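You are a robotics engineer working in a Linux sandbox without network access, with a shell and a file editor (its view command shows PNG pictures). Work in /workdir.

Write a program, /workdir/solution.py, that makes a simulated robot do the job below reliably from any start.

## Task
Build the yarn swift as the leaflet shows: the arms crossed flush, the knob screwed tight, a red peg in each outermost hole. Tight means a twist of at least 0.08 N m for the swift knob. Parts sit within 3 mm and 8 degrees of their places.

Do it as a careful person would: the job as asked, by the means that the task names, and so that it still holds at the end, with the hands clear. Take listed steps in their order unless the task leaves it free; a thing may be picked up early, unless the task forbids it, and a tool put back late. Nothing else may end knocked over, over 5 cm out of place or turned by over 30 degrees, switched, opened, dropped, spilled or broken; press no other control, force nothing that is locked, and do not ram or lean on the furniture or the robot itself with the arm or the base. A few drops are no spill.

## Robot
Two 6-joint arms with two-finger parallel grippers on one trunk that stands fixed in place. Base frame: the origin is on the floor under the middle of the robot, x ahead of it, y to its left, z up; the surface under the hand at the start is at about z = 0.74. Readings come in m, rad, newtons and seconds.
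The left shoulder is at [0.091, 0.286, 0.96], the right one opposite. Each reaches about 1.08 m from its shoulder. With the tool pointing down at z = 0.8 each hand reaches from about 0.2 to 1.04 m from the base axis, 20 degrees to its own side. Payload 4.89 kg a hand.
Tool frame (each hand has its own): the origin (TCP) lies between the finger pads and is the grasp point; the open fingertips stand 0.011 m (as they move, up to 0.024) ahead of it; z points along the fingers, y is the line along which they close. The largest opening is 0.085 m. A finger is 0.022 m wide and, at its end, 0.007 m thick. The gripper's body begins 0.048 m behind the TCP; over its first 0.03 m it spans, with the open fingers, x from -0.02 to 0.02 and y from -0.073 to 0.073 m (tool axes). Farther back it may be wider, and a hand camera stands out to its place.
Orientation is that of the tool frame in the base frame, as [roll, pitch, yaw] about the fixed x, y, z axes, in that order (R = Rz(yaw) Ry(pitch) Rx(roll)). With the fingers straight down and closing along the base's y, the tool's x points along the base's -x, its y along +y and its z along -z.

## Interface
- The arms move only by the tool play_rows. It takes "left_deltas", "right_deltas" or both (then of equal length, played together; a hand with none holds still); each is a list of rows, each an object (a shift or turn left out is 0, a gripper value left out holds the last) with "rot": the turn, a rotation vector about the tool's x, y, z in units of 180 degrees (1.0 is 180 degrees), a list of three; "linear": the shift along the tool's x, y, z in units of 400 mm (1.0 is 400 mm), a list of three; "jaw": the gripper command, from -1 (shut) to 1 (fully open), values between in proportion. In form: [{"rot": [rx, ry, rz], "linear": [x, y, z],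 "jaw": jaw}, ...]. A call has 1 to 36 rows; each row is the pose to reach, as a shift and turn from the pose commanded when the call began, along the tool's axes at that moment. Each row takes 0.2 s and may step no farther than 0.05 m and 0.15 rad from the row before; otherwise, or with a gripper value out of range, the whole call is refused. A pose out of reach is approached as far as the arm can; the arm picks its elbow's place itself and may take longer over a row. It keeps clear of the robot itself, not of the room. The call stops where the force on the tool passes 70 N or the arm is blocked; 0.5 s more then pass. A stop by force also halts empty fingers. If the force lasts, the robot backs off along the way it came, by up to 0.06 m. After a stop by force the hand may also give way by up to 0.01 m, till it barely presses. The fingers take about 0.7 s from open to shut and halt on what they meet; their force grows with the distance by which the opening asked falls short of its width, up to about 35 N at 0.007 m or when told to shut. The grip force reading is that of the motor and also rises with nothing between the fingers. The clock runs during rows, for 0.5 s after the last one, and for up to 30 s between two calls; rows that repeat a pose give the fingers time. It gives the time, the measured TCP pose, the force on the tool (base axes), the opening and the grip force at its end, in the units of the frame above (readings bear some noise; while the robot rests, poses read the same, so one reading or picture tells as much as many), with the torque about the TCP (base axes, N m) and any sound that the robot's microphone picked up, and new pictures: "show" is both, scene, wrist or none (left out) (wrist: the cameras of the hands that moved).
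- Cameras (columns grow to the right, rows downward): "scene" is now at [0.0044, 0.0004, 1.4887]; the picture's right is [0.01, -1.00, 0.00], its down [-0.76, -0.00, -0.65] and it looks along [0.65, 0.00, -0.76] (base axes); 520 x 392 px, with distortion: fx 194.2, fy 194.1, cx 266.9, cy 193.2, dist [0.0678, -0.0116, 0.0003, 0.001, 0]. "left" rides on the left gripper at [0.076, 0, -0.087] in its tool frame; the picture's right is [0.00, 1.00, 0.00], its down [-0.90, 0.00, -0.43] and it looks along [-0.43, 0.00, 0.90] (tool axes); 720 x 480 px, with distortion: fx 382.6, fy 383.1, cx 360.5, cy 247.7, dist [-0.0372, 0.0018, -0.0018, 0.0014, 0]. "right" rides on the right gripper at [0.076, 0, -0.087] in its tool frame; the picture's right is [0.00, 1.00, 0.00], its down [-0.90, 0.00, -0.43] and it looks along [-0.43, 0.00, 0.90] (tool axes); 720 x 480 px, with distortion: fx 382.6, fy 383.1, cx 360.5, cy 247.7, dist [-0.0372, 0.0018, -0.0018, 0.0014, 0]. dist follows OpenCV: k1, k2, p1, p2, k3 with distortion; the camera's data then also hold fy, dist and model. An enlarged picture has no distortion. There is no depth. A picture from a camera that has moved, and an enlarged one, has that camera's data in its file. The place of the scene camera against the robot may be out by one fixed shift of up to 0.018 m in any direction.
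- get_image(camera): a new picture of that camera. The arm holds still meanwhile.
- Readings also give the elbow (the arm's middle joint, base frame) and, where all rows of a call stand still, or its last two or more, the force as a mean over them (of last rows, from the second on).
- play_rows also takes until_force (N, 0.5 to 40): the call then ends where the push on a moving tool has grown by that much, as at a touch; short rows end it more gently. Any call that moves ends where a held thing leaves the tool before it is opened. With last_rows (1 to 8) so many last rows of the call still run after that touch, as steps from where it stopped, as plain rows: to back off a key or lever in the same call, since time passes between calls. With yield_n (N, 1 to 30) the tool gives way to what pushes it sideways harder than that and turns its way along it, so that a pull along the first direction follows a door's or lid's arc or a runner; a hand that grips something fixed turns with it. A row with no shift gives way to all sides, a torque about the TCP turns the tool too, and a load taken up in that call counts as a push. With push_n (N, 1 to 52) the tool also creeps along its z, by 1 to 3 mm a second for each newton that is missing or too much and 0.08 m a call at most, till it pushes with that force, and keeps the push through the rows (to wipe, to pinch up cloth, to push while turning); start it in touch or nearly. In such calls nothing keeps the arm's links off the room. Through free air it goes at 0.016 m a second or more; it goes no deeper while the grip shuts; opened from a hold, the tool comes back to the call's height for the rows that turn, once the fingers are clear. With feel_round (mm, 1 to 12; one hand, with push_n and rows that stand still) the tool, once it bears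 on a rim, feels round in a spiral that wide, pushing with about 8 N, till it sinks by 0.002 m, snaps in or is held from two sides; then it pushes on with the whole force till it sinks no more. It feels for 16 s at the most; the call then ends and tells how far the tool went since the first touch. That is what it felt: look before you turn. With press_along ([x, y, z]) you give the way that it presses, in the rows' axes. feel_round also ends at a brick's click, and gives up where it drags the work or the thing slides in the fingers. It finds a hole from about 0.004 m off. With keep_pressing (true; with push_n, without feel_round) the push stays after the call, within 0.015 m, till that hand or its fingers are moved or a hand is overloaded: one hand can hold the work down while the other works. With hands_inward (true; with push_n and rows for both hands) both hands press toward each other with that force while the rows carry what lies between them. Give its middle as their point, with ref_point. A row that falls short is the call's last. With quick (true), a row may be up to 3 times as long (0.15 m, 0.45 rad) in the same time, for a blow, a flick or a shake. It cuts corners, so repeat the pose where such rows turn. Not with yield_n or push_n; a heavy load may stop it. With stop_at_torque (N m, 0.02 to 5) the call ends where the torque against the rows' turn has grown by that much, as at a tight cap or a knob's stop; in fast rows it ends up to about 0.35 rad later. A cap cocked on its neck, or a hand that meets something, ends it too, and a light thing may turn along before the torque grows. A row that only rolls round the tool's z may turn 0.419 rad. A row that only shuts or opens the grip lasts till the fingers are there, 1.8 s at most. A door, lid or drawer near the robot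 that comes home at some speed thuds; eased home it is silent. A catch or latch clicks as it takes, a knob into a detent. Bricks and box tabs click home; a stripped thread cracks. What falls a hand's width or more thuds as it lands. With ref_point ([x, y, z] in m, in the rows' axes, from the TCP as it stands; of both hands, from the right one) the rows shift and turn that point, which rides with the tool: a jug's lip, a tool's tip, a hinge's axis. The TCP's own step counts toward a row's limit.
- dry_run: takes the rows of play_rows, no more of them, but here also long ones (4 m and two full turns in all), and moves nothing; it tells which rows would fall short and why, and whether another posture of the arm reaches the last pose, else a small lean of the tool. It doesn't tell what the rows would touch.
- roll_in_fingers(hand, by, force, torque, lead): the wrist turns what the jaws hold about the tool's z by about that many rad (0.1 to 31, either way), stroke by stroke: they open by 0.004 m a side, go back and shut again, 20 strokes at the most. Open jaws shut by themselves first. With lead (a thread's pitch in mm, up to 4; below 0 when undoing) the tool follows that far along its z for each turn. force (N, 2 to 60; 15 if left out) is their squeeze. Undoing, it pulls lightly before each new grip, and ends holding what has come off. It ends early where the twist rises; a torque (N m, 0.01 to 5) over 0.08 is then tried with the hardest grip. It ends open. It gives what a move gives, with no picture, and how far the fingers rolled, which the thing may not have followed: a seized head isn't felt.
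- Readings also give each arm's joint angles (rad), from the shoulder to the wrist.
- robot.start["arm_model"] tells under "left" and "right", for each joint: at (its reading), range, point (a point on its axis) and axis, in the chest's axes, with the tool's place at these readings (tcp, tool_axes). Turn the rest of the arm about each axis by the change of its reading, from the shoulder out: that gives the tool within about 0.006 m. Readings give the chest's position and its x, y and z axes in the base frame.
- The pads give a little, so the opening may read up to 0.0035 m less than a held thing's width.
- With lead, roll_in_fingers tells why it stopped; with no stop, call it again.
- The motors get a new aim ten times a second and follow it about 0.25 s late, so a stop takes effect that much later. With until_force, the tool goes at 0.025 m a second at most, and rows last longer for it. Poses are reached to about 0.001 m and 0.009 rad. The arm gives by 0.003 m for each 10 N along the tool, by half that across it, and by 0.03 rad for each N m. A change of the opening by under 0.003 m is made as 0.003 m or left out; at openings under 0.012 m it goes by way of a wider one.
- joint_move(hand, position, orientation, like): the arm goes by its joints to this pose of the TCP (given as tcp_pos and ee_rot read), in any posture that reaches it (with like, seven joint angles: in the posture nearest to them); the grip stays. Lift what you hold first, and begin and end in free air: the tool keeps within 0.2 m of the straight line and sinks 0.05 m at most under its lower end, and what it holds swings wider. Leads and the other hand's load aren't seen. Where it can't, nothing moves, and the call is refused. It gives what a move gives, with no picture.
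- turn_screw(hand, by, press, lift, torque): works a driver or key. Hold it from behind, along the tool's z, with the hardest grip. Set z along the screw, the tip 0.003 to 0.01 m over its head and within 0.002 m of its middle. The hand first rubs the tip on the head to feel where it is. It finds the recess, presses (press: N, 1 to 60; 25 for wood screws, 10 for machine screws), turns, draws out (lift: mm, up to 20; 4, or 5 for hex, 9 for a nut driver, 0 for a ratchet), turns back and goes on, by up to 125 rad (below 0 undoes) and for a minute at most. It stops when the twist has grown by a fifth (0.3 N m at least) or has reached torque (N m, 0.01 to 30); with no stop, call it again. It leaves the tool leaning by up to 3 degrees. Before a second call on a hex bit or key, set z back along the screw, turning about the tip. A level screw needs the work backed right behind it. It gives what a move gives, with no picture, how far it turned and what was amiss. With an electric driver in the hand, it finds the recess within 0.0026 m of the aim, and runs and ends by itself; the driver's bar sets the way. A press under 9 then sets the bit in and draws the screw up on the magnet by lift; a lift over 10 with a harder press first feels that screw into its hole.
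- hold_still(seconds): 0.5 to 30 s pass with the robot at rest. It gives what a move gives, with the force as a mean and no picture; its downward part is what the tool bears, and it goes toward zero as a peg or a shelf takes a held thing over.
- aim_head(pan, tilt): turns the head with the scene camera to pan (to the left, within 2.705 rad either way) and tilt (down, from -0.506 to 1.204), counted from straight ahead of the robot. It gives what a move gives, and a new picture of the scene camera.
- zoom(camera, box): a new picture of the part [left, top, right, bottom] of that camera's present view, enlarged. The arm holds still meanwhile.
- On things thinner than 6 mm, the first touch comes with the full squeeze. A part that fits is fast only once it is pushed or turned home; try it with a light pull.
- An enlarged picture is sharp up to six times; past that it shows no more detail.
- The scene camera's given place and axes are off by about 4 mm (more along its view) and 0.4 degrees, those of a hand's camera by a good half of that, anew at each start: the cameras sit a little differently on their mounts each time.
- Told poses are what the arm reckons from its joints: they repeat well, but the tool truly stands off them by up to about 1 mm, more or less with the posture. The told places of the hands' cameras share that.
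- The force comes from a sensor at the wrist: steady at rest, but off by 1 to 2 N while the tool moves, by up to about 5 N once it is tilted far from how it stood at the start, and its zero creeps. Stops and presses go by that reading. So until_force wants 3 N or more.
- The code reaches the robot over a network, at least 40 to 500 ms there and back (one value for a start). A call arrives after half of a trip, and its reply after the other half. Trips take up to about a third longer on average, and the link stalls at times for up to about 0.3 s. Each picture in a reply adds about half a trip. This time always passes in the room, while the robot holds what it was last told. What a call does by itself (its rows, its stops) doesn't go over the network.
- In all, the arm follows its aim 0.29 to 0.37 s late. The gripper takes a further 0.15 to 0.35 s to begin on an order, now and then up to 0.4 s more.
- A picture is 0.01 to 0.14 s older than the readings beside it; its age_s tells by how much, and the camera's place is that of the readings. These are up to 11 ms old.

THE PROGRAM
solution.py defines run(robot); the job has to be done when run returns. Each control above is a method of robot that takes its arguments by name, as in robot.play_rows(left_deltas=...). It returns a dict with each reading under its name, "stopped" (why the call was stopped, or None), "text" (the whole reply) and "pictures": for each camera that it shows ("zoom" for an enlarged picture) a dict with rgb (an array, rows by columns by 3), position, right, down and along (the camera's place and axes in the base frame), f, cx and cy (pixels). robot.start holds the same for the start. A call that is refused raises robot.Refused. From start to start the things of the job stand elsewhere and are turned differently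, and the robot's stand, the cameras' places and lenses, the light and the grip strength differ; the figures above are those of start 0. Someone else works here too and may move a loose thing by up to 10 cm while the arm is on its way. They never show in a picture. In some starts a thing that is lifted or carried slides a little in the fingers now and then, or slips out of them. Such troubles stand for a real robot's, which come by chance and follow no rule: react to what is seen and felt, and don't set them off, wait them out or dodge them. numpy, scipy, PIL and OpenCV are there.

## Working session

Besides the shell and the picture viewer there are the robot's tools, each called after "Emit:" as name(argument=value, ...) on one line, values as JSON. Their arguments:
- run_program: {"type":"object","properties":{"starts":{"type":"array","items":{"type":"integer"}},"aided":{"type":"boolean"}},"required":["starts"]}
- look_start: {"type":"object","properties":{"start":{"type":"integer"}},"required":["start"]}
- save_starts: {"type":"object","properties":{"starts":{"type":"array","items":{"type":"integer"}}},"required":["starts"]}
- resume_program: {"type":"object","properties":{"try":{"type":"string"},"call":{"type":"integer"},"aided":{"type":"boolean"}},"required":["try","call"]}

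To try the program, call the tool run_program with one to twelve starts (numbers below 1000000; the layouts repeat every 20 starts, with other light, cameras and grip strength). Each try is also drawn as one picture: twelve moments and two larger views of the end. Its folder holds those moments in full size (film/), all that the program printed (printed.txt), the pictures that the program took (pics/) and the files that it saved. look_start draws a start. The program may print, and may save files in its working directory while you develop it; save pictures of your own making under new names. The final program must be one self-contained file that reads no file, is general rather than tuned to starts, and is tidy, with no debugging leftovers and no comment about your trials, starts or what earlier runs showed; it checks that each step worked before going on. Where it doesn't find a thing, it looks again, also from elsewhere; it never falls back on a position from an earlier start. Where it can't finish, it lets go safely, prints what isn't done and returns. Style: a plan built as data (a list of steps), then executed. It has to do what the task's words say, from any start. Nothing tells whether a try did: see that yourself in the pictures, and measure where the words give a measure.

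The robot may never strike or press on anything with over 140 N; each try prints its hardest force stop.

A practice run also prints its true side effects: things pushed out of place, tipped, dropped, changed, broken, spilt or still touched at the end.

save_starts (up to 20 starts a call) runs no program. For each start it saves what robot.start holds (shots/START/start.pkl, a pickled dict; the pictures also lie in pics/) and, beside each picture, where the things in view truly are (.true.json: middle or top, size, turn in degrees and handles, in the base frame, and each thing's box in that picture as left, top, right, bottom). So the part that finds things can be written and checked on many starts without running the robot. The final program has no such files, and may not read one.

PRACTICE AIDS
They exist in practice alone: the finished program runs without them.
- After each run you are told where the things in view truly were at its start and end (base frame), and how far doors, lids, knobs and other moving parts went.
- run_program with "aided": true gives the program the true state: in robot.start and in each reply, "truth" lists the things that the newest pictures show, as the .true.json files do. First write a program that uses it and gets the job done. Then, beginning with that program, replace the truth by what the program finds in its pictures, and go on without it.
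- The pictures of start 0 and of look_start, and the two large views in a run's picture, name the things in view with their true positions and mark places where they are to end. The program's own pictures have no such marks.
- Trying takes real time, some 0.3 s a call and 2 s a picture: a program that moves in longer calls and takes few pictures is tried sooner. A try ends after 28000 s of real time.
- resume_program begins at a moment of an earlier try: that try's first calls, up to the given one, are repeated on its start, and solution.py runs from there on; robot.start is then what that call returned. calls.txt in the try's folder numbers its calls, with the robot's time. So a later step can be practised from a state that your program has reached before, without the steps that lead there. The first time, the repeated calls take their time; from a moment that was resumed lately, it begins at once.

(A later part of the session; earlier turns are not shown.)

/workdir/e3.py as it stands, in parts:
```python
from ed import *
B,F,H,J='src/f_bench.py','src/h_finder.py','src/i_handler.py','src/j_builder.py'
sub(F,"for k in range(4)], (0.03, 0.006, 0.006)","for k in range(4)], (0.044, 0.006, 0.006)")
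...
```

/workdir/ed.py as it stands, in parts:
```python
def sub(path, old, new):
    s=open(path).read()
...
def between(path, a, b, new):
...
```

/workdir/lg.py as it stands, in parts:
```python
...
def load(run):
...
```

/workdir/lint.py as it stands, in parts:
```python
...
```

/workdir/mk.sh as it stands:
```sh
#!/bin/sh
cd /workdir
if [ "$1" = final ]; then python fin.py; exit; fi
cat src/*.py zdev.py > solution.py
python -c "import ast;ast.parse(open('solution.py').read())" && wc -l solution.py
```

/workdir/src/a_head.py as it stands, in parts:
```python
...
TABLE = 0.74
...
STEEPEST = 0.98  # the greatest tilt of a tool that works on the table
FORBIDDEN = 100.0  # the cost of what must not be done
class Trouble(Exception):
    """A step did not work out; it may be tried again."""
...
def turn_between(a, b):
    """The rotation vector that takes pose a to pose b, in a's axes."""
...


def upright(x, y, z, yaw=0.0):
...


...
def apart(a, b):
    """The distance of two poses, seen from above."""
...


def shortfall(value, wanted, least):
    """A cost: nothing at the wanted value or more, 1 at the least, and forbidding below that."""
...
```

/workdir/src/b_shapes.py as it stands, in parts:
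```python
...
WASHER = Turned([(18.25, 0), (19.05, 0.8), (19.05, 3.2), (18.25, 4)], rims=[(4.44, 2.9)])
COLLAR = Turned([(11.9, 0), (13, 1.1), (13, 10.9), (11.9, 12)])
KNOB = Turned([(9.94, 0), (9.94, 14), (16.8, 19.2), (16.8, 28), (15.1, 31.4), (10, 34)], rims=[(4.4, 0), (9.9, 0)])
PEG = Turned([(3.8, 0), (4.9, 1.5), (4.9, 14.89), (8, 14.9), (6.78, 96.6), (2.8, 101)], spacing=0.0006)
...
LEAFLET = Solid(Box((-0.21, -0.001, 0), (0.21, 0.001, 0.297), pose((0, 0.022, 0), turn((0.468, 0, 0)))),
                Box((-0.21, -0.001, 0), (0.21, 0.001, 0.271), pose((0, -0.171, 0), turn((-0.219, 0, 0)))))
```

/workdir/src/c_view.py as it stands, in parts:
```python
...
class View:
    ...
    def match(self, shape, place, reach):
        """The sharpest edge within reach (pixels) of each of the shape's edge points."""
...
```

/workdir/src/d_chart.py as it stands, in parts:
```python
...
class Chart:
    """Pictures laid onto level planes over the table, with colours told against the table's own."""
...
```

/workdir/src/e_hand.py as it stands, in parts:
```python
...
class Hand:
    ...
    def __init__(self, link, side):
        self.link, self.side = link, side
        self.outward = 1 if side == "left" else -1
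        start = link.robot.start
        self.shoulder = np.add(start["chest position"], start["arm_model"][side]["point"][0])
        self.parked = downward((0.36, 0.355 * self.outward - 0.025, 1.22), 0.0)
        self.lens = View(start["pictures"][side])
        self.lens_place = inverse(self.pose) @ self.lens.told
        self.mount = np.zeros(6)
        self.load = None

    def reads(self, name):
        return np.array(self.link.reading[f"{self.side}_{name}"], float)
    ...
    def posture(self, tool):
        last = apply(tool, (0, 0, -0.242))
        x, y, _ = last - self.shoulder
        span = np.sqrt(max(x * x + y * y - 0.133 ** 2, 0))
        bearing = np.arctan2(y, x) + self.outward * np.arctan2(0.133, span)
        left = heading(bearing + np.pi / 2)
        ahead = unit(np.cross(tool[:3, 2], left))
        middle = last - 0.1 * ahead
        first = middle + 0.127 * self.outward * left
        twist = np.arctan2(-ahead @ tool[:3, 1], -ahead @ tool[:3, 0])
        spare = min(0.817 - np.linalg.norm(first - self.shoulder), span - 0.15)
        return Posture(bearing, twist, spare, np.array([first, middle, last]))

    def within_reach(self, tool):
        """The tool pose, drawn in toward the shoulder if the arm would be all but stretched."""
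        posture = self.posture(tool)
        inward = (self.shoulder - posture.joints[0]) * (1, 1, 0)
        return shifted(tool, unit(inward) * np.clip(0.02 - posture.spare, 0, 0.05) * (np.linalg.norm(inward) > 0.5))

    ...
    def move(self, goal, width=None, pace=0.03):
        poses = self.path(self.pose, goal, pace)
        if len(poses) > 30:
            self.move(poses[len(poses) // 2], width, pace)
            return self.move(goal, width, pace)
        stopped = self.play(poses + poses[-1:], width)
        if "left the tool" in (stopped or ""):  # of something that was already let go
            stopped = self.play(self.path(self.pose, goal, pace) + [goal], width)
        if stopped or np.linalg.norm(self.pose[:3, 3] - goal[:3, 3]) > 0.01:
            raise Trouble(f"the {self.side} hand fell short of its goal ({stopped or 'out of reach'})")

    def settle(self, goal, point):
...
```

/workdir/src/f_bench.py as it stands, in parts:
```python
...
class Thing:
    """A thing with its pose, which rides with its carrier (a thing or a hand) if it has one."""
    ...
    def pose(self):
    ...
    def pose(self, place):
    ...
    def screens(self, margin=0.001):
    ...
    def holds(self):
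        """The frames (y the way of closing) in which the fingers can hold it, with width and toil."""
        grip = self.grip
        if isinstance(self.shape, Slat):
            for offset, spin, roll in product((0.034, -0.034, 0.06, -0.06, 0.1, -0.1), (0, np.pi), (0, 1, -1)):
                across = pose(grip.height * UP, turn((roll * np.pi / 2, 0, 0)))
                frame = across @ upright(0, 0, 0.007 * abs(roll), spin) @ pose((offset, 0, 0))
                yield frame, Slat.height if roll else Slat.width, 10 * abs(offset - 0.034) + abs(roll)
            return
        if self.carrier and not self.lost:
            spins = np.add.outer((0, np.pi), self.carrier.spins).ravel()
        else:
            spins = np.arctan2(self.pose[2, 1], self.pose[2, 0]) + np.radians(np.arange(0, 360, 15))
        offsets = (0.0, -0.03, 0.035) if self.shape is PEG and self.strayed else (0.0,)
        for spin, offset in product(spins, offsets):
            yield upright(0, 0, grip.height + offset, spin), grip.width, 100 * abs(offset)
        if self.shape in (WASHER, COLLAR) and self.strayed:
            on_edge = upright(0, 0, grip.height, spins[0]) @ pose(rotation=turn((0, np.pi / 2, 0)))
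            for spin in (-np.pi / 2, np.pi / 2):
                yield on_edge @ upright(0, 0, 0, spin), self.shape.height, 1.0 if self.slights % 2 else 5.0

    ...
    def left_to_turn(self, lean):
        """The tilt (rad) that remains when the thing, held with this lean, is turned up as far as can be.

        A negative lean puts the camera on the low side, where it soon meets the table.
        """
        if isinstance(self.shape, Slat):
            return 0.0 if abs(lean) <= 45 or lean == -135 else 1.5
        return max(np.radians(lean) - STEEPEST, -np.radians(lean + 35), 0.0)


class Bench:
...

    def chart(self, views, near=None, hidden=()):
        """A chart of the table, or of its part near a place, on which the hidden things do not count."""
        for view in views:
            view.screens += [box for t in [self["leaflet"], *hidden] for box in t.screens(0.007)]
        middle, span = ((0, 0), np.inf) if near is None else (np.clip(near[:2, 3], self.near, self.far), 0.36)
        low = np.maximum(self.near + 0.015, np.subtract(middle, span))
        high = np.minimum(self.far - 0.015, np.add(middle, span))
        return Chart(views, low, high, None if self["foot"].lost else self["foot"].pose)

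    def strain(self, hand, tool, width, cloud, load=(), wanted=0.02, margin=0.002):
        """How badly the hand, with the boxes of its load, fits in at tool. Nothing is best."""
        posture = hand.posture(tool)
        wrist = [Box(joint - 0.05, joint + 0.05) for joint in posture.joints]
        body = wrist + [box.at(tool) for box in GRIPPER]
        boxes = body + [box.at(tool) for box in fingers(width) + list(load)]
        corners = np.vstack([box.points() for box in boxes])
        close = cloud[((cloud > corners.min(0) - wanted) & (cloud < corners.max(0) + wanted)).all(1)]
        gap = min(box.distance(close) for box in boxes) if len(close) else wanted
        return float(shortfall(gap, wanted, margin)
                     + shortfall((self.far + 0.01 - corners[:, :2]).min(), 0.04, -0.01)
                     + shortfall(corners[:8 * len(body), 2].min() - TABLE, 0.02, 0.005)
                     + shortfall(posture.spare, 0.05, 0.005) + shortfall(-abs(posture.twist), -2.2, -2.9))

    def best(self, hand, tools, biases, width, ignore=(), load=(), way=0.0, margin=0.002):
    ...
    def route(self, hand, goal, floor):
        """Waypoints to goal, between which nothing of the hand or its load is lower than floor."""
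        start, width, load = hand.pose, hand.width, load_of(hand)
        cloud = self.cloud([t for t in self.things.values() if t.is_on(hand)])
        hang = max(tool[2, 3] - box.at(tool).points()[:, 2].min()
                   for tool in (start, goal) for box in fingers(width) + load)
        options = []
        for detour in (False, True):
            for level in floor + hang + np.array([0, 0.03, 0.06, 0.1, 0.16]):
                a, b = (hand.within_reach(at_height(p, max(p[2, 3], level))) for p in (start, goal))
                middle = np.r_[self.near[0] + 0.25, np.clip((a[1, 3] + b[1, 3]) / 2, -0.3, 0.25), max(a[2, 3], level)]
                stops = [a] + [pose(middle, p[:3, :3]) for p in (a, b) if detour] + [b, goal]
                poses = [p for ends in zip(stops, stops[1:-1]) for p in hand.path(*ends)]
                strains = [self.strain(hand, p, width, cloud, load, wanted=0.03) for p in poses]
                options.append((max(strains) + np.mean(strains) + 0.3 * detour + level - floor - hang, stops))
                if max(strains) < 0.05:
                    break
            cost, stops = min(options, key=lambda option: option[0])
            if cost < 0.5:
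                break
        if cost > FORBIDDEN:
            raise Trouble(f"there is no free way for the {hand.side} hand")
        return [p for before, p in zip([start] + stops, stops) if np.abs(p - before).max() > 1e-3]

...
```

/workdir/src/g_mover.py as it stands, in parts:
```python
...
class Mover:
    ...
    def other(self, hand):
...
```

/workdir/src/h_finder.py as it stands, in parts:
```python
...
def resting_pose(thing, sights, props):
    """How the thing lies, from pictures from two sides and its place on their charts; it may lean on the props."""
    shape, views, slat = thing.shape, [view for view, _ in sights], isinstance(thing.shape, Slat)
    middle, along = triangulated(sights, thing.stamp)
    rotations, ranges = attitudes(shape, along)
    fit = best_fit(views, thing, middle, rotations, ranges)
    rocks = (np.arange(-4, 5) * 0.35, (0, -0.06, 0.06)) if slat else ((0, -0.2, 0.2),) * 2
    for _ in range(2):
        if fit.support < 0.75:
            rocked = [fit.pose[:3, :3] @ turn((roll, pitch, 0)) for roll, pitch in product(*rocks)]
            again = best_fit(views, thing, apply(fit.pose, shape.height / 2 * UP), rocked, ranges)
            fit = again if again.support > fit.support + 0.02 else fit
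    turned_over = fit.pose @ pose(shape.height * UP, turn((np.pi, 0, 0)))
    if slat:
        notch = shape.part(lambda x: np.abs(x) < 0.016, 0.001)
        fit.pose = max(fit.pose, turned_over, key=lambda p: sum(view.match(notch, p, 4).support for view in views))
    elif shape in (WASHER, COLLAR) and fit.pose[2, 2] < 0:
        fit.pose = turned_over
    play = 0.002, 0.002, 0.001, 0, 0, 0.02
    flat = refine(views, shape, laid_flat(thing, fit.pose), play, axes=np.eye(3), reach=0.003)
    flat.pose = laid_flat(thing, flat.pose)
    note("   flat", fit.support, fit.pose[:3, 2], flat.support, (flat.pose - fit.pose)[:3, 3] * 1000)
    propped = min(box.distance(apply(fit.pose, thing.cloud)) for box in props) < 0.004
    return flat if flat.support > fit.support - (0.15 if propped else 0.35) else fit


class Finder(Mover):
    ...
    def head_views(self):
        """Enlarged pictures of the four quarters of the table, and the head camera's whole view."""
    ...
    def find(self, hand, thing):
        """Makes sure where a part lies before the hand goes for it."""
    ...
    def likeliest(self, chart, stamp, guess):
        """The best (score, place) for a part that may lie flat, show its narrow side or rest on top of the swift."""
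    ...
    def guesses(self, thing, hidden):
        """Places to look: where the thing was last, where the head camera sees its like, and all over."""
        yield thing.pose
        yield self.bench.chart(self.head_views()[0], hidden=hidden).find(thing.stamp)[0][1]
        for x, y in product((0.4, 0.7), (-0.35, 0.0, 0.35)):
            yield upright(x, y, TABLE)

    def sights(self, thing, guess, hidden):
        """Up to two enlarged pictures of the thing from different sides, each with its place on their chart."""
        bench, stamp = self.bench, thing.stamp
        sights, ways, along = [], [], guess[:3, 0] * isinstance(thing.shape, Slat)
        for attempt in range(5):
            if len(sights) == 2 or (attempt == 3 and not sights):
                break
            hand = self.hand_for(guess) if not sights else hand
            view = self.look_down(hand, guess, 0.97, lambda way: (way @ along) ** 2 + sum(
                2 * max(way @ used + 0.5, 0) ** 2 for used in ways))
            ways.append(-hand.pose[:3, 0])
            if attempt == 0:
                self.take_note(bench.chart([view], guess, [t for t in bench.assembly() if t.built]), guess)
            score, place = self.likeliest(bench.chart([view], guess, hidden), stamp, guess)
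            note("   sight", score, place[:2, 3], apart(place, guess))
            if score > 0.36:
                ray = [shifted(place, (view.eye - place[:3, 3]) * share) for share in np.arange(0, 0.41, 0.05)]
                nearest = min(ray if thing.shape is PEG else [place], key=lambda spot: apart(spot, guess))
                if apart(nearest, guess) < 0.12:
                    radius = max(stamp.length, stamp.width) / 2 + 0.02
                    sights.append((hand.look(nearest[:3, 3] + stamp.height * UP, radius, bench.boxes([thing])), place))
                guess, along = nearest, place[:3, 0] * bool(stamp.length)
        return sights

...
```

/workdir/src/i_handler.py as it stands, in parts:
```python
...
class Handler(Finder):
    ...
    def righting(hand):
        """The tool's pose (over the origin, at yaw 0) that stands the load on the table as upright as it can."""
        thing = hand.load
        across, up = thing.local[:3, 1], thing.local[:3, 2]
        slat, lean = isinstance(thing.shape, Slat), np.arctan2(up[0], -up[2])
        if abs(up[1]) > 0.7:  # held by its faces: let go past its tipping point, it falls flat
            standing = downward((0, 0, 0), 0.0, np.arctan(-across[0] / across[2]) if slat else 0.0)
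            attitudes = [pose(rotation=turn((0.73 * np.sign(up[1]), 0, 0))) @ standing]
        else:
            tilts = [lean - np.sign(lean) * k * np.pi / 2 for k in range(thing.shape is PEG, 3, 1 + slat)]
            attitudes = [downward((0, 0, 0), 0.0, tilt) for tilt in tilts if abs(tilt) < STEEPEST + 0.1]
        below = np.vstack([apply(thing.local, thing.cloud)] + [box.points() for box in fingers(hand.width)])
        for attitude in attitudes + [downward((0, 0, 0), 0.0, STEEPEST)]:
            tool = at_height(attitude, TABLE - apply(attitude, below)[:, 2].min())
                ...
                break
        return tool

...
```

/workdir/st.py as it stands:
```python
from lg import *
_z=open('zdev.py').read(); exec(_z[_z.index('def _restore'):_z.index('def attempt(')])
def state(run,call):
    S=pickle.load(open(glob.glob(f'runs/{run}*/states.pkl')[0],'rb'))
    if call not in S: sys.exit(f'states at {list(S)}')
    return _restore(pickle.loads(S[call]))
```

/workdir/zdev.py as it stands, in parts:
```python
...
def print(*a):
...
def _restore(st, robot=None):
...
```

View /workdir/pics/a.png

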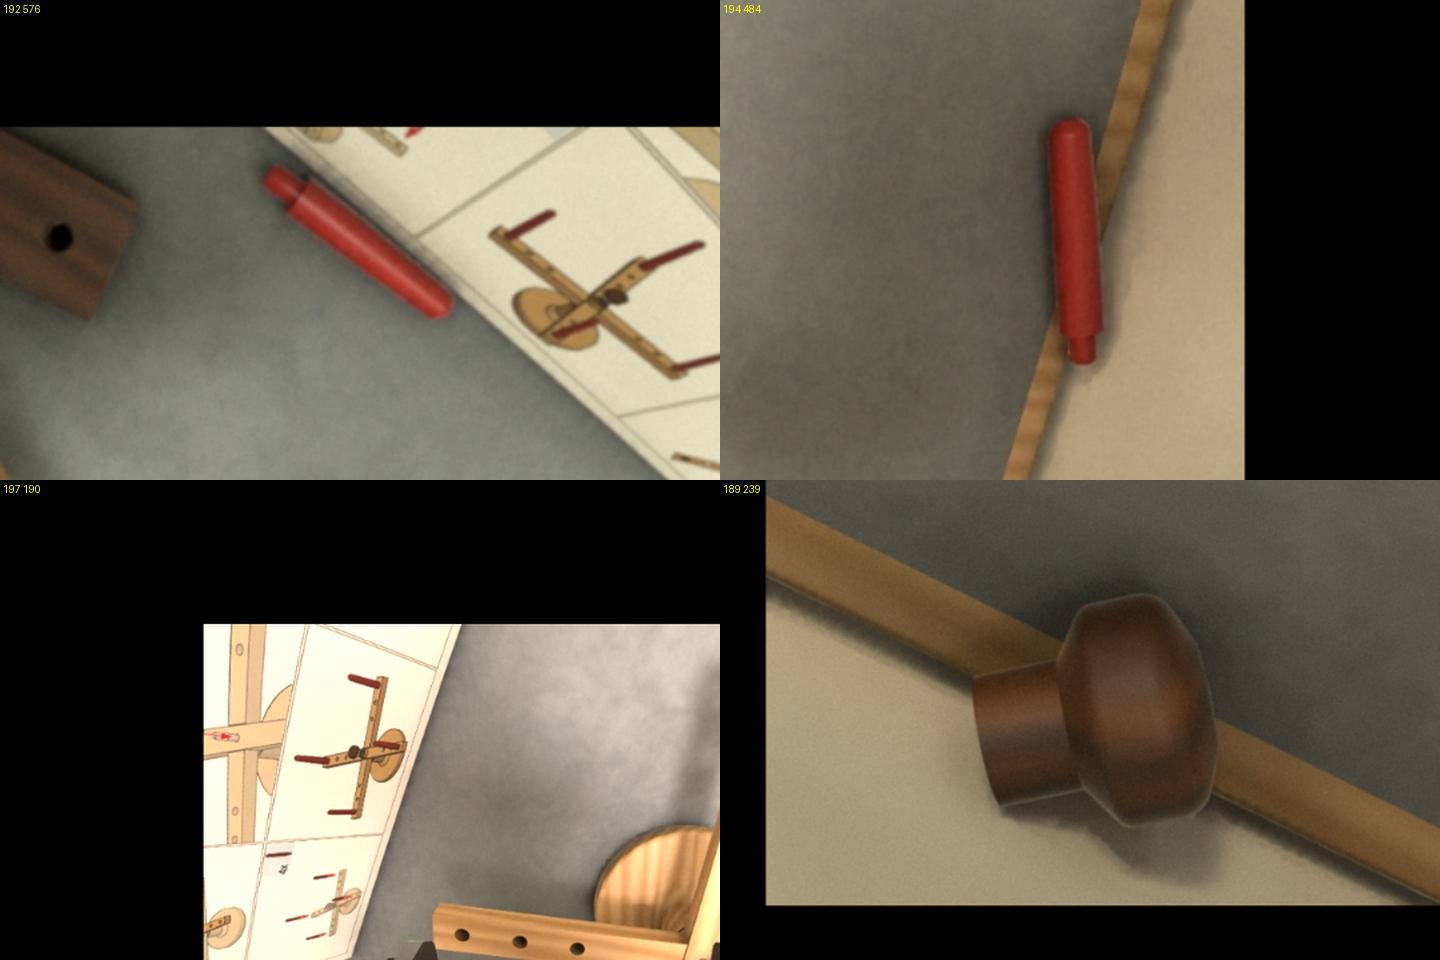

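```bash
cd /workdir && cat > t32.py <<'EOF'
from st import *
import re
def poses(run):
    for l in open(f'{run}/trace.txt'):
        m=re.match(r'(\d+) \S+ \w+ (\w) (\[.*?\]) (\[.*?\])',l)
        yield int(m[1]),{'l':'left','r':'right'}[m[2]],pose(eval(m[3]),Rotation.from_euler('xyz',eval(m[4])).as_matrix())
rows=[]
for run in sorted(glob.glob('runs/0[34]*')):
    try: S=pickle.load(open(run+'/states.pkl','rb'))
    except Exception: continue
    if not S: continue
    j=_restore(pickle.loads(S[max(S)]))
    if j.bench.far is None or j.bench.near is None: continue
    for c,side,p in poses(run):
        h=j.hands[side]; q=h.posture(p)
        rows.append((np.linalg.norm(q.joints[0]-h.shoulder),np.linalg.norm(q.joints-j.other(h).shoulder,axis=1).min(),j.bench.far[1]-q.joints[0,1],round(float(p[2,2]),2),run[5:],c))
for k,name in enumerate(('own shoulder','other shoulder','wall')):
    best={}
    for r in sorted(rows,key=lambda r:r[k]): best.setdefault(r[4],r)
    print(name,[(round(float(r[k]),3),r[3],r[4][:3]+r[4][9:],r[5]) for r in list(best.values())[:9]])
m=j.link.robot.start['arm_model']['left']; print(np.round(m['point'],3).tolist())
EOF
python t32.py
```

```text
Traceback (most recent call last):
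  File "/workdir/t32.py", line 12, in <module>
    j=_restore(pickle.loads(S[max(S)]))
      ^^^^^^^^
NameError: name '_restore' is not defined
```

```bash
cd /workdir && sed -i 's/^import re/import re, st; _restore=st._restore/' t32.py && python t32.py
```

```text
own shoulder [(0.151, -0.69, '045186', 359), (0.154, -0.81, '045193', 339), (0.178, -1.0, '042145', 184), (0.187, -0.81, '03786', 285), (0.192, -1.0, '044166', 193), (0.216, -0.71, '03789', 360), (0.219, -0.69, '045198', 373), (0.233, -0.82, '03065', 220), (0.259, -1.0, '040133', 104)]
other shoulder [(0.214, -0.58, '045198', 261), (0.265, -0.57, '045192', 366), (0.299, -0.71, '03686', 198), (0.308, -0.7, '042149', 105), (0.333, -0.71, '044165', 179), (0.384, -0.74, '044172', 105), (0.4, -0.82, '03066', 202), (0.407, -0.82, '03786', 259), (0.41, -1.0, '044169', 114)]
wall [(0.041, -0.69, '045185', 364), (0.046, -1.0, '045194', 436), (0.047, -0.69, '045198', 369), (0.054, -0.69, '03789', 411), (0.062, -0.74, '03885', 323), (0.062, -0.82, '03792', 311), (0.065, -1.0, '042154', 280), (0.082, -1.0, '045192', 788), (0.088, -1.0, '040133', 303)]
[[0.06, 0.42, 0.0], [0.089, 0.285, 0.0], [0.089, 0.285, 0.0], [0.152, 0.433, 0.415], [0.526, 0.513, 0.329], [0.553, 0.389, 0.329], [0.65, 0.41, 0.229]]
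```

```bash
cd /workdir && cat > e4.py <<'EOF'
from ed import *
E,B,F,H,J='src/e_hand.py','src/f_bench.py','src/h_finder.py','src/i_handler.py','src/j_builder.py'
sub(E,'''        spare = min(0.817 - np.linalg.norm(first - self.shoulder), span - 0.15)
''','''        reach = np.linalg.norm(first - self.shoulder)
        spare = min(0.817 - reach, reach - 0.16, span - 0.15)
''')
sub(E,'''        self.load = None

    def reads''','''        self.load, self.balks = None, []

    def reads''')
sub(E,'''> 0.01:
            raise Trouble(f"the {self.side} hand fell short''','''> 0.01:
            self.balks.append(goal)
            raise Trouble(f"the {self.side} hand fell short''')
sub(E,'''    def within_reach(self, tool):''','''    def strain(self, tool, posture):
        """How awkward the pose is for the arm itself, which includes having fallen short of one like it."""
        to_other_shoulder = np.linalg.norm(posture.joints - self.shoulder * (1, -1, 1), axis=1).min()
        balks = sum(apart(tool, goal) < 0.08 and np.linalg.norm(turn_between(tool, goal)) < 0.3 for goal in self.balks)
        return (shortfall(posture.spare, 0.05, 0.005) + shortfall(-abs(posture.twist), -2.2, -2.9)
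                + shortfall(to_other_shoulder, 0.32, 0.25) + 10 * min(balks, 3))

    def within_reach(self, tool):''')
sub(B,'''        return float(shortfall(gap, wanted, margin)
                     + shortfall((self.far + 0.01 - corners[:, :2]).min(), 0.04, -0.01)
                     + shortfall(corners[:8 * len(body), 2].min() - TABLE, 0.02, 0.005)
                     + shortfall(posture.spare, 0.05, 0.005) + shortfall(-abs(posture.twist), -2.2, -2.9))
''','''        return float(shortfall(gap, wanted, margin) + hand.strain(tool, posture)
                     + shortfall((self.far + 0.01 - corners[:, :2]).min(), 0.04, -0.01)
                     + shortfall(self.far[1] - posture.joints[0, 1], 0.1, 0.06)
                     + shortfall(corners[:8 * len(body), 2].min() - TABLE, 0.02, 0.005))
''')
sub(B,'''        if cost > FORBIDDEN:
            raise Trouble(f"there is no free way''','''        if cost > FORBIDDEN + 2 * self.strain(hand, stops[0], width, cloud, load):
            raise Trouble(f"there is no free way''')
between(B,"    def chart(self, views","        return Chart(views, low",'''    def chart(self, views, near=None, hidden=(), colour=None):
        """A chart of the table, or of its part near a place, on which the hidden things do not count.

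        It stops short of the leaflet and the walls, unless it is meant for a colour that stands out from them.
        """
        rim = 0.025 if colour in ("red", "brass") else 0.0
        leaflet = Thing("leaflet", LEAFLET, place=self["leaflet"].pose @ pose((0, -rim, 0)))
        for view in views:
            view.screens += [box for t in [leaflet, *hidden] for box in t.screens(0.007)]
        middle, span = ((0, 0), np.inf) if near is None else (np.clip(near[:2, 3], self.near, self.far), 0.36)
        low = np.maximum(self.near + 0.015 - rim, np.subtract(middle, span))
        high = np.minimum(self.far - 0.015 + rim, np.add(middle, span))
''')
sub(F,'''        yield self.bench.chart(self.head_views()[0], hidden=hidden).find(thing.stamp)[0][1]
        for x, y in product((0.4, 0.7), (-0.35, 0.0, 0.35)):
            yield upright(x, y, TABLE)''','''        yield self.bench.chart(self.head_views()[0], None, hidden, thing.stamp.colour).find(thing.stamp)[0][1]
        for x, y in [*product((0.4, 0.7), (-0.35, 0.0, 0.35)), (0.85, -0.45), (0.55, -0.6), (0.85, 0.35)]:
            yield upright(x, y, TABLE)''')
sub(F,"self.likeliest(bench.chart([view], guess, hidden), stamp, guess)","self.likeliest(bench.chart([view], guess, hidden, stamp.colour), stamp, guess)")
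sub(B,'''            return 0.0 if abs(lean) <= 45 or lean == -135 else 1.5
''','''            return 0.0 if abs(lean) <= 45 or lean == -135 else 1.5
        if self.shape in RINGS:  # they fall flat from a good tilt, and either face may be up
            return max(np.radians((lean + 35) % 180 - 35) - STEEPEST - 0.5, 0.0)
''')
sub(B,"if self.shape in (WASHER, COLLAR) and self.strayed:","if self.shape in RINGS and self.strayed:")
sub(F,"elif shape in (WASHER, COLLAR) and","elif shape in RINGS and")
sub('src/b_shapes.py',"KNOB = Turned","RINGS = WASHER, COLLAR\nKNOB = Turned")
sub(H,'''            tilts = [lean - np.sign(lean) * k * np.pi / 2 for k in range(thing.shape is PEG, 3, 1 + slat)]
''','''            quarters = (0, 2) if slat or thing.shape in RINGS else (1, 2) if thing.shape is PEG else (0, 1, 2)
            tilts = [lean - np.sign(lean) * k * np.pi / 2 for k in quarters]
''')
EOF
python e4.py && ./mk.sh && python - <<'EOF'
import pickle
for r in ('185','186','192','193'):
    S=pickle.load(open(f'/workdir/runs/045_start{r}/states.pkl','rb')); print(r,[(c,pickle.loads(s)['step'][4:15]) for c,s in S.items() if c>170][:9])
EOF
python res.py 045_start185 342 1
```

```text
2117 solution.py
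185 [(187, 'on the coll'), (219, 'on the coll'), (231, 'w the knob '), (250, 'w the knob '), (323, 'the first p'), (342, 'the first p'), (357, 'the first p'), (361, 'the first p'), (364, 'the first p')]
186 [(173, 'on the coll'), (201, 'w the knob '), (219, 'w the knob '), (316, 'the first p'), (340, 'the first p'), (355, 'the first p'), (358, 'the first p'), (360, 'the first p'), (362, 'the first p')]
192 [(180, 'on the coll'), (197, 'on the coll'), (311, 'on the coll'), (386, 'on the coll'), (425, 'w the knob '), (442, 'w the knob '), (542, 'the first p'), (563, 'the first p'), (639, 'the first p')]
193 [(200, 'w the knob '), (215, 'w the knob '), (297, 'the first p'), (318, 'the first p'), (330, 'the first p'), (333, 'the first p'), (336, 'the first p'), (339, 'the first p'), (342, ' the hands ')]
```

Emit:
resume_program(try="045_start185", call=342, aided=true)

```text
start 185: the program ran to its end; ended at 1170 s after 103 calls; force stops 0; side effects: none; picture: runs/046_start185/film.png
truly, at the start (base frame, m): 
truly, at the end (base frame, m): swift foot middle [0.476, 0.039, 0.797], turned 7.0 degrees; swift arm middle [0.475, 0.04, 0.822], turned -96.0 degrees; swift arm middle [0.476, 0.04, 0.822], turned 174.0 degrees; red swift peg middle [0.547, 0.354, 0.799], turned -71.0 degrees; red swift peg middle [0.563, 0.307, 0.799], turned -71.0 degrees; red swift peg middle [0.579, 0.259, 0.799], turned -71.0 degrees; red swift peg middle [0.494, 0.209, 0.864], turned -42.0 degrees; brass collar middle [0.476, 0.039, 0.836], turned 103.0 degrees; swift knob middle [0.476, 0.039, 0.86], turned -62.0 degrees
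[353]    located first peg 0.798 [0.324 0.223 0.749] [ 0.583  0.812 -0.025]
[375]    located first peg 0.88 [0.353 0.181 0.749] [ 0.019  1.    -0.018]
[396]    located first peg 0.782 [0.36  0.18  0.749] [-0.005  1.    -0.02 ]
[419]    located first peg 0.746 [0.359 0.301 0.749] [ 0.003 -1.    -0.022]
[445] t 1170.1 cpu 19.514
```

```bash
cd /workdir; ls; wc -l src/*.py final_041.py
```

```text
dv.py
e1.py
e2.py
e3.py
e4.py
ed.py
fin.py
final_041.py
geo0.py
lg.py
lib0.py
lib1.py
lint.py
mk.sh
mont.py
mounts.pkl
o0.py
pics
res.py
runs
sab.sh
shots
show.py
solution.py
src
src_v1
st.py
start0
stats.py
t1.py
t10.py
t11.py
t12.py
t13.py
t14.py
t15.py
t16.py
t17.py
t18.py
t19.py
t2.py
t20.py
t21.py
t22.py
t23.py
t24.py
t25.py
t26.py
t27.py
t28.py
t29.py
t2b.py
t3.py
t30.py
t31.py
t32.py
t33.py
t34.py
t4.py
t5.py
t6.py
t7.py
t8.py
t9.py
v0.py
x_settle.py
zdev.py
zsab.py
   111 src/a_head.py
   199 src/b_shapes.py
   183 src/c_view.py
   121 src/d_chart.py
   166 src/e_hand.py
   322 src/f_bench.py
    39 src/g_mover.py
   359 src/h_finder.py
   241 src/i_handler.py
   267 src/j_builder.py
    41 src/k_plan.py
  1985 final_041.py
  4034 total
```

```bash
cd /workdir; ./mk.sh final; python lint.py; awk 'length>120' solution.py; wc -l solution.py; cp solution.py final_046.py; ./mk.sh; cat res.py; cat src/a_head.py src/k_plan.py
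```

```text
2022 lines; long: [1375]
never used: ['run']
            spins = [lower.pose @ upright(0, 0, 0, angle) @ steps @ tipped for angle in np.arange(-within, within, 0.15)]
2022 solution.py
2117 solution.py
# res.py RUN CALL [n steps]: builds a solution.py that resumes from a saved state (CALL must be the call at which a step attempt began)
import sys,glob,pickle,base64,zlib,subprocess
S=pickle.load(open(glob.glob(f'runs/{sys.argv[1]}*/states.pkl')[0],'rb')); c=int(sys.argv[2])
if c not in S: sys.exit(f'states at {list(S)}')
subprocess.run('./mk.sh',stdout=subprocess.DEVNULL)
open('solution.py','a').write(f'''
import base64, zlib
def _run0(robot):
    st = _pk.loads(zlib.decompress(base64.b64decode({base64.b64encode(zlib.compress(S[c]))!r})))
    b = _restore(st, robot); _CALLS[0] = {c}
    k = [s[0] for s in PLAN].index(st['step'])
    for step in PLAN[k:-1][:{int(sys.argv[3]) if len(sys.argv)>3 else 99}]:
        if not attempt(b, *step): print('NOT DONE', step[0]); break
    attempt(b, *PLAN[-1])
''')
"""Builds the yarn swift: washer, both arms, collar and knob on the foot's spindle, then four pegs.

The head camera maps the table. Each hand's camera is calibrated on the foot and then measures
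every part on the table, again in the fingers, and the place where it is to go. Lengths are in m.
"""
from contextlib import suppress
from dataclasses import dataclass, replace
from itertools import product

import cv2
import numpy as np
from scipy import ndimage
from scipy.optimize import least_squares
from scipy.spatial import cKDTree
from scipy.spatial.transform import Rotation

TABLE = 0.74
UP = np.array([0.0, 0.0, 1.0])
OVER_ALL = 0.87  # a height that clears the spindle and the pegs in their block
STEEPEST = 0.98  # the greatest tilt of a tool that works on the table
FORBIDDEN = 100.0  # the cost of what must not be done


class Trouble(Exception):
    """A step did not work out; it may be tried again."""


# ---------------------------------------------------------------- poses (4 x 4 matrices)

def pose(position=(0, 0, 0), rotation=np.eye(3)):
    result = np.eye(4)
    result[:3, :3], result[:3, 3] = rotation, position
    return result


def turn(vector):
    return Rotation.from_rotvec(vector).as_matrix()


def turn_between(a, b):
    """The rotation vector that takes pose a to pose b, in a's axes."""
    return Rotation.from_matrix(a[:3, :3].T @ b[:3, :3]).as_rotvec()


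def upright(x, y, z, yaw=0.0):
    return pose((x, y, z), turn(yaw * UP))


def downward(position, yaw, pitch=0.0):
    """A tool pose with the fingers down. At yaw 0 the camera is on the robot's side."""
    return pose(position, turn(yaw * UP) @ turn((0, pitch, 0)) @ np.diag([-1.0, 1.0, -1.0]))


def shifted(frame, shift):
    return pose(frame[:3, 3] + shift, frame[:3, :3])


def backed(tool, by):
    """The tool pose drawn back along its fingers."""
    return shifted(tool, -by * tool[:3, 2])


def at_height(frame, z):
    return shifted(frame, (z - frame[2, 3]) * UP)


def apply(frame, points):
    return np.asarray(points) @ frame[:3, :3].T + frame[:3, 3]


def inverse(frame):
    return pose(-frame[:3, :3].T @ frame[:3, 3], frame[:3, :3].T)


def yaw_of(frame):
    return np.arctan2(-frame[0, 1], frame[1, 1])


def wrap(angle, period=2 * np.pi):
    return (angle + period / 2) % period - period / 2


def heading(angle):
    return np.array([np.cos(angle), np.sin(angle), 0.0])


def unit(vectors):
    return vectors / (np.linalg.norm(vectors, axis=-1, keepdims=True) + 1e-12)


def pointing(axis):
    """A rotation that takes the z axis to this direction."""
    bearing, tilt = np.arctan2(axis[1], axis[0]), np.arccos(np.clip(axis[2], -1, 1))
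    return turn(bearing * UP) @ turn((0, tilt, 0))


def spin_about(place, angle):
    """The motion that turns things round the upright through place."""
    return place @ upright(0, 0, 0, angle) @ inverse(place)


def apart(a, b):
    """The distance of two poses, seen from above."""
    return np.linalg.norm(a[:2, 3] - b[:2, 3])


def shortfall(value, wanted, least):
    """A cost: nothing at the wanted value or more, 1 at the least, and forbidding below that."""
    return np.maximum((wanted - value) / (wanted - least), 0) ** 2 + FORBIDDEN * (value < least)


# ---------------------------------------------------------------- the plan

PLAN = [
    ("find the parts", Builder.survey, ()),
    ("calibrate the left camera", Builder.calibrate, ("left",)),
    ("calibrate the right camera", Builder.calibrate, ("right",)),
    ("stand the foot where the arms have room", Builder.make_room, ()),
    ("put the washer on the spindle", Builder.thread_on, ("washer", 0.070)),
    ("put on the arm with its notch up", Builder.thread_on, ("lower arm", 0.074)),
    ("cross it with the arm with its notch down", Builder.thread_on, ("upper arm", 0.074)),
    ("put on the collar", Builder.thread_on, ("collar", 0.090)),
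    ("screw the knob tight", Builder.screw_on, (0.110, 0.103)),
    ("set the first peg", Builder.set_peg, ("lower arm", 1)),
    ("set the second peg", Builder.set_peg, ("lower arm", -1)),
    ("set the third peg", Builder.set_peg, ("upper arm", 1)),
    ("set the fourth peg", Builder.set_peg, ("upper arm", -1)),
    ("take the hands clear", Builder.withdraw, ()),
]
ATTEMPTS = 8


def attempt(builder, title, action, arguments):
    """Tries a step until it has worked, and tells whether it has."""
    for _ in range(ATTEMPTS):
        try:
            action(builder, *arguments)
        except (Trouble, ValueError) as trouble:
            print(f"{title}: {trouble}")
        else:
            print("done:", title)
            return True
    return False


def run(robot):
    builder = Builder(robot)
    for index, step in enumerate(PLAN):
        if not attempt(builder, *step):
            attempt(builder, *PLAN[-1])
            print("not done:", "; ".join(title for title, _, _ in PLAN[index:-1] or PLAN[-1:]))
            return
```

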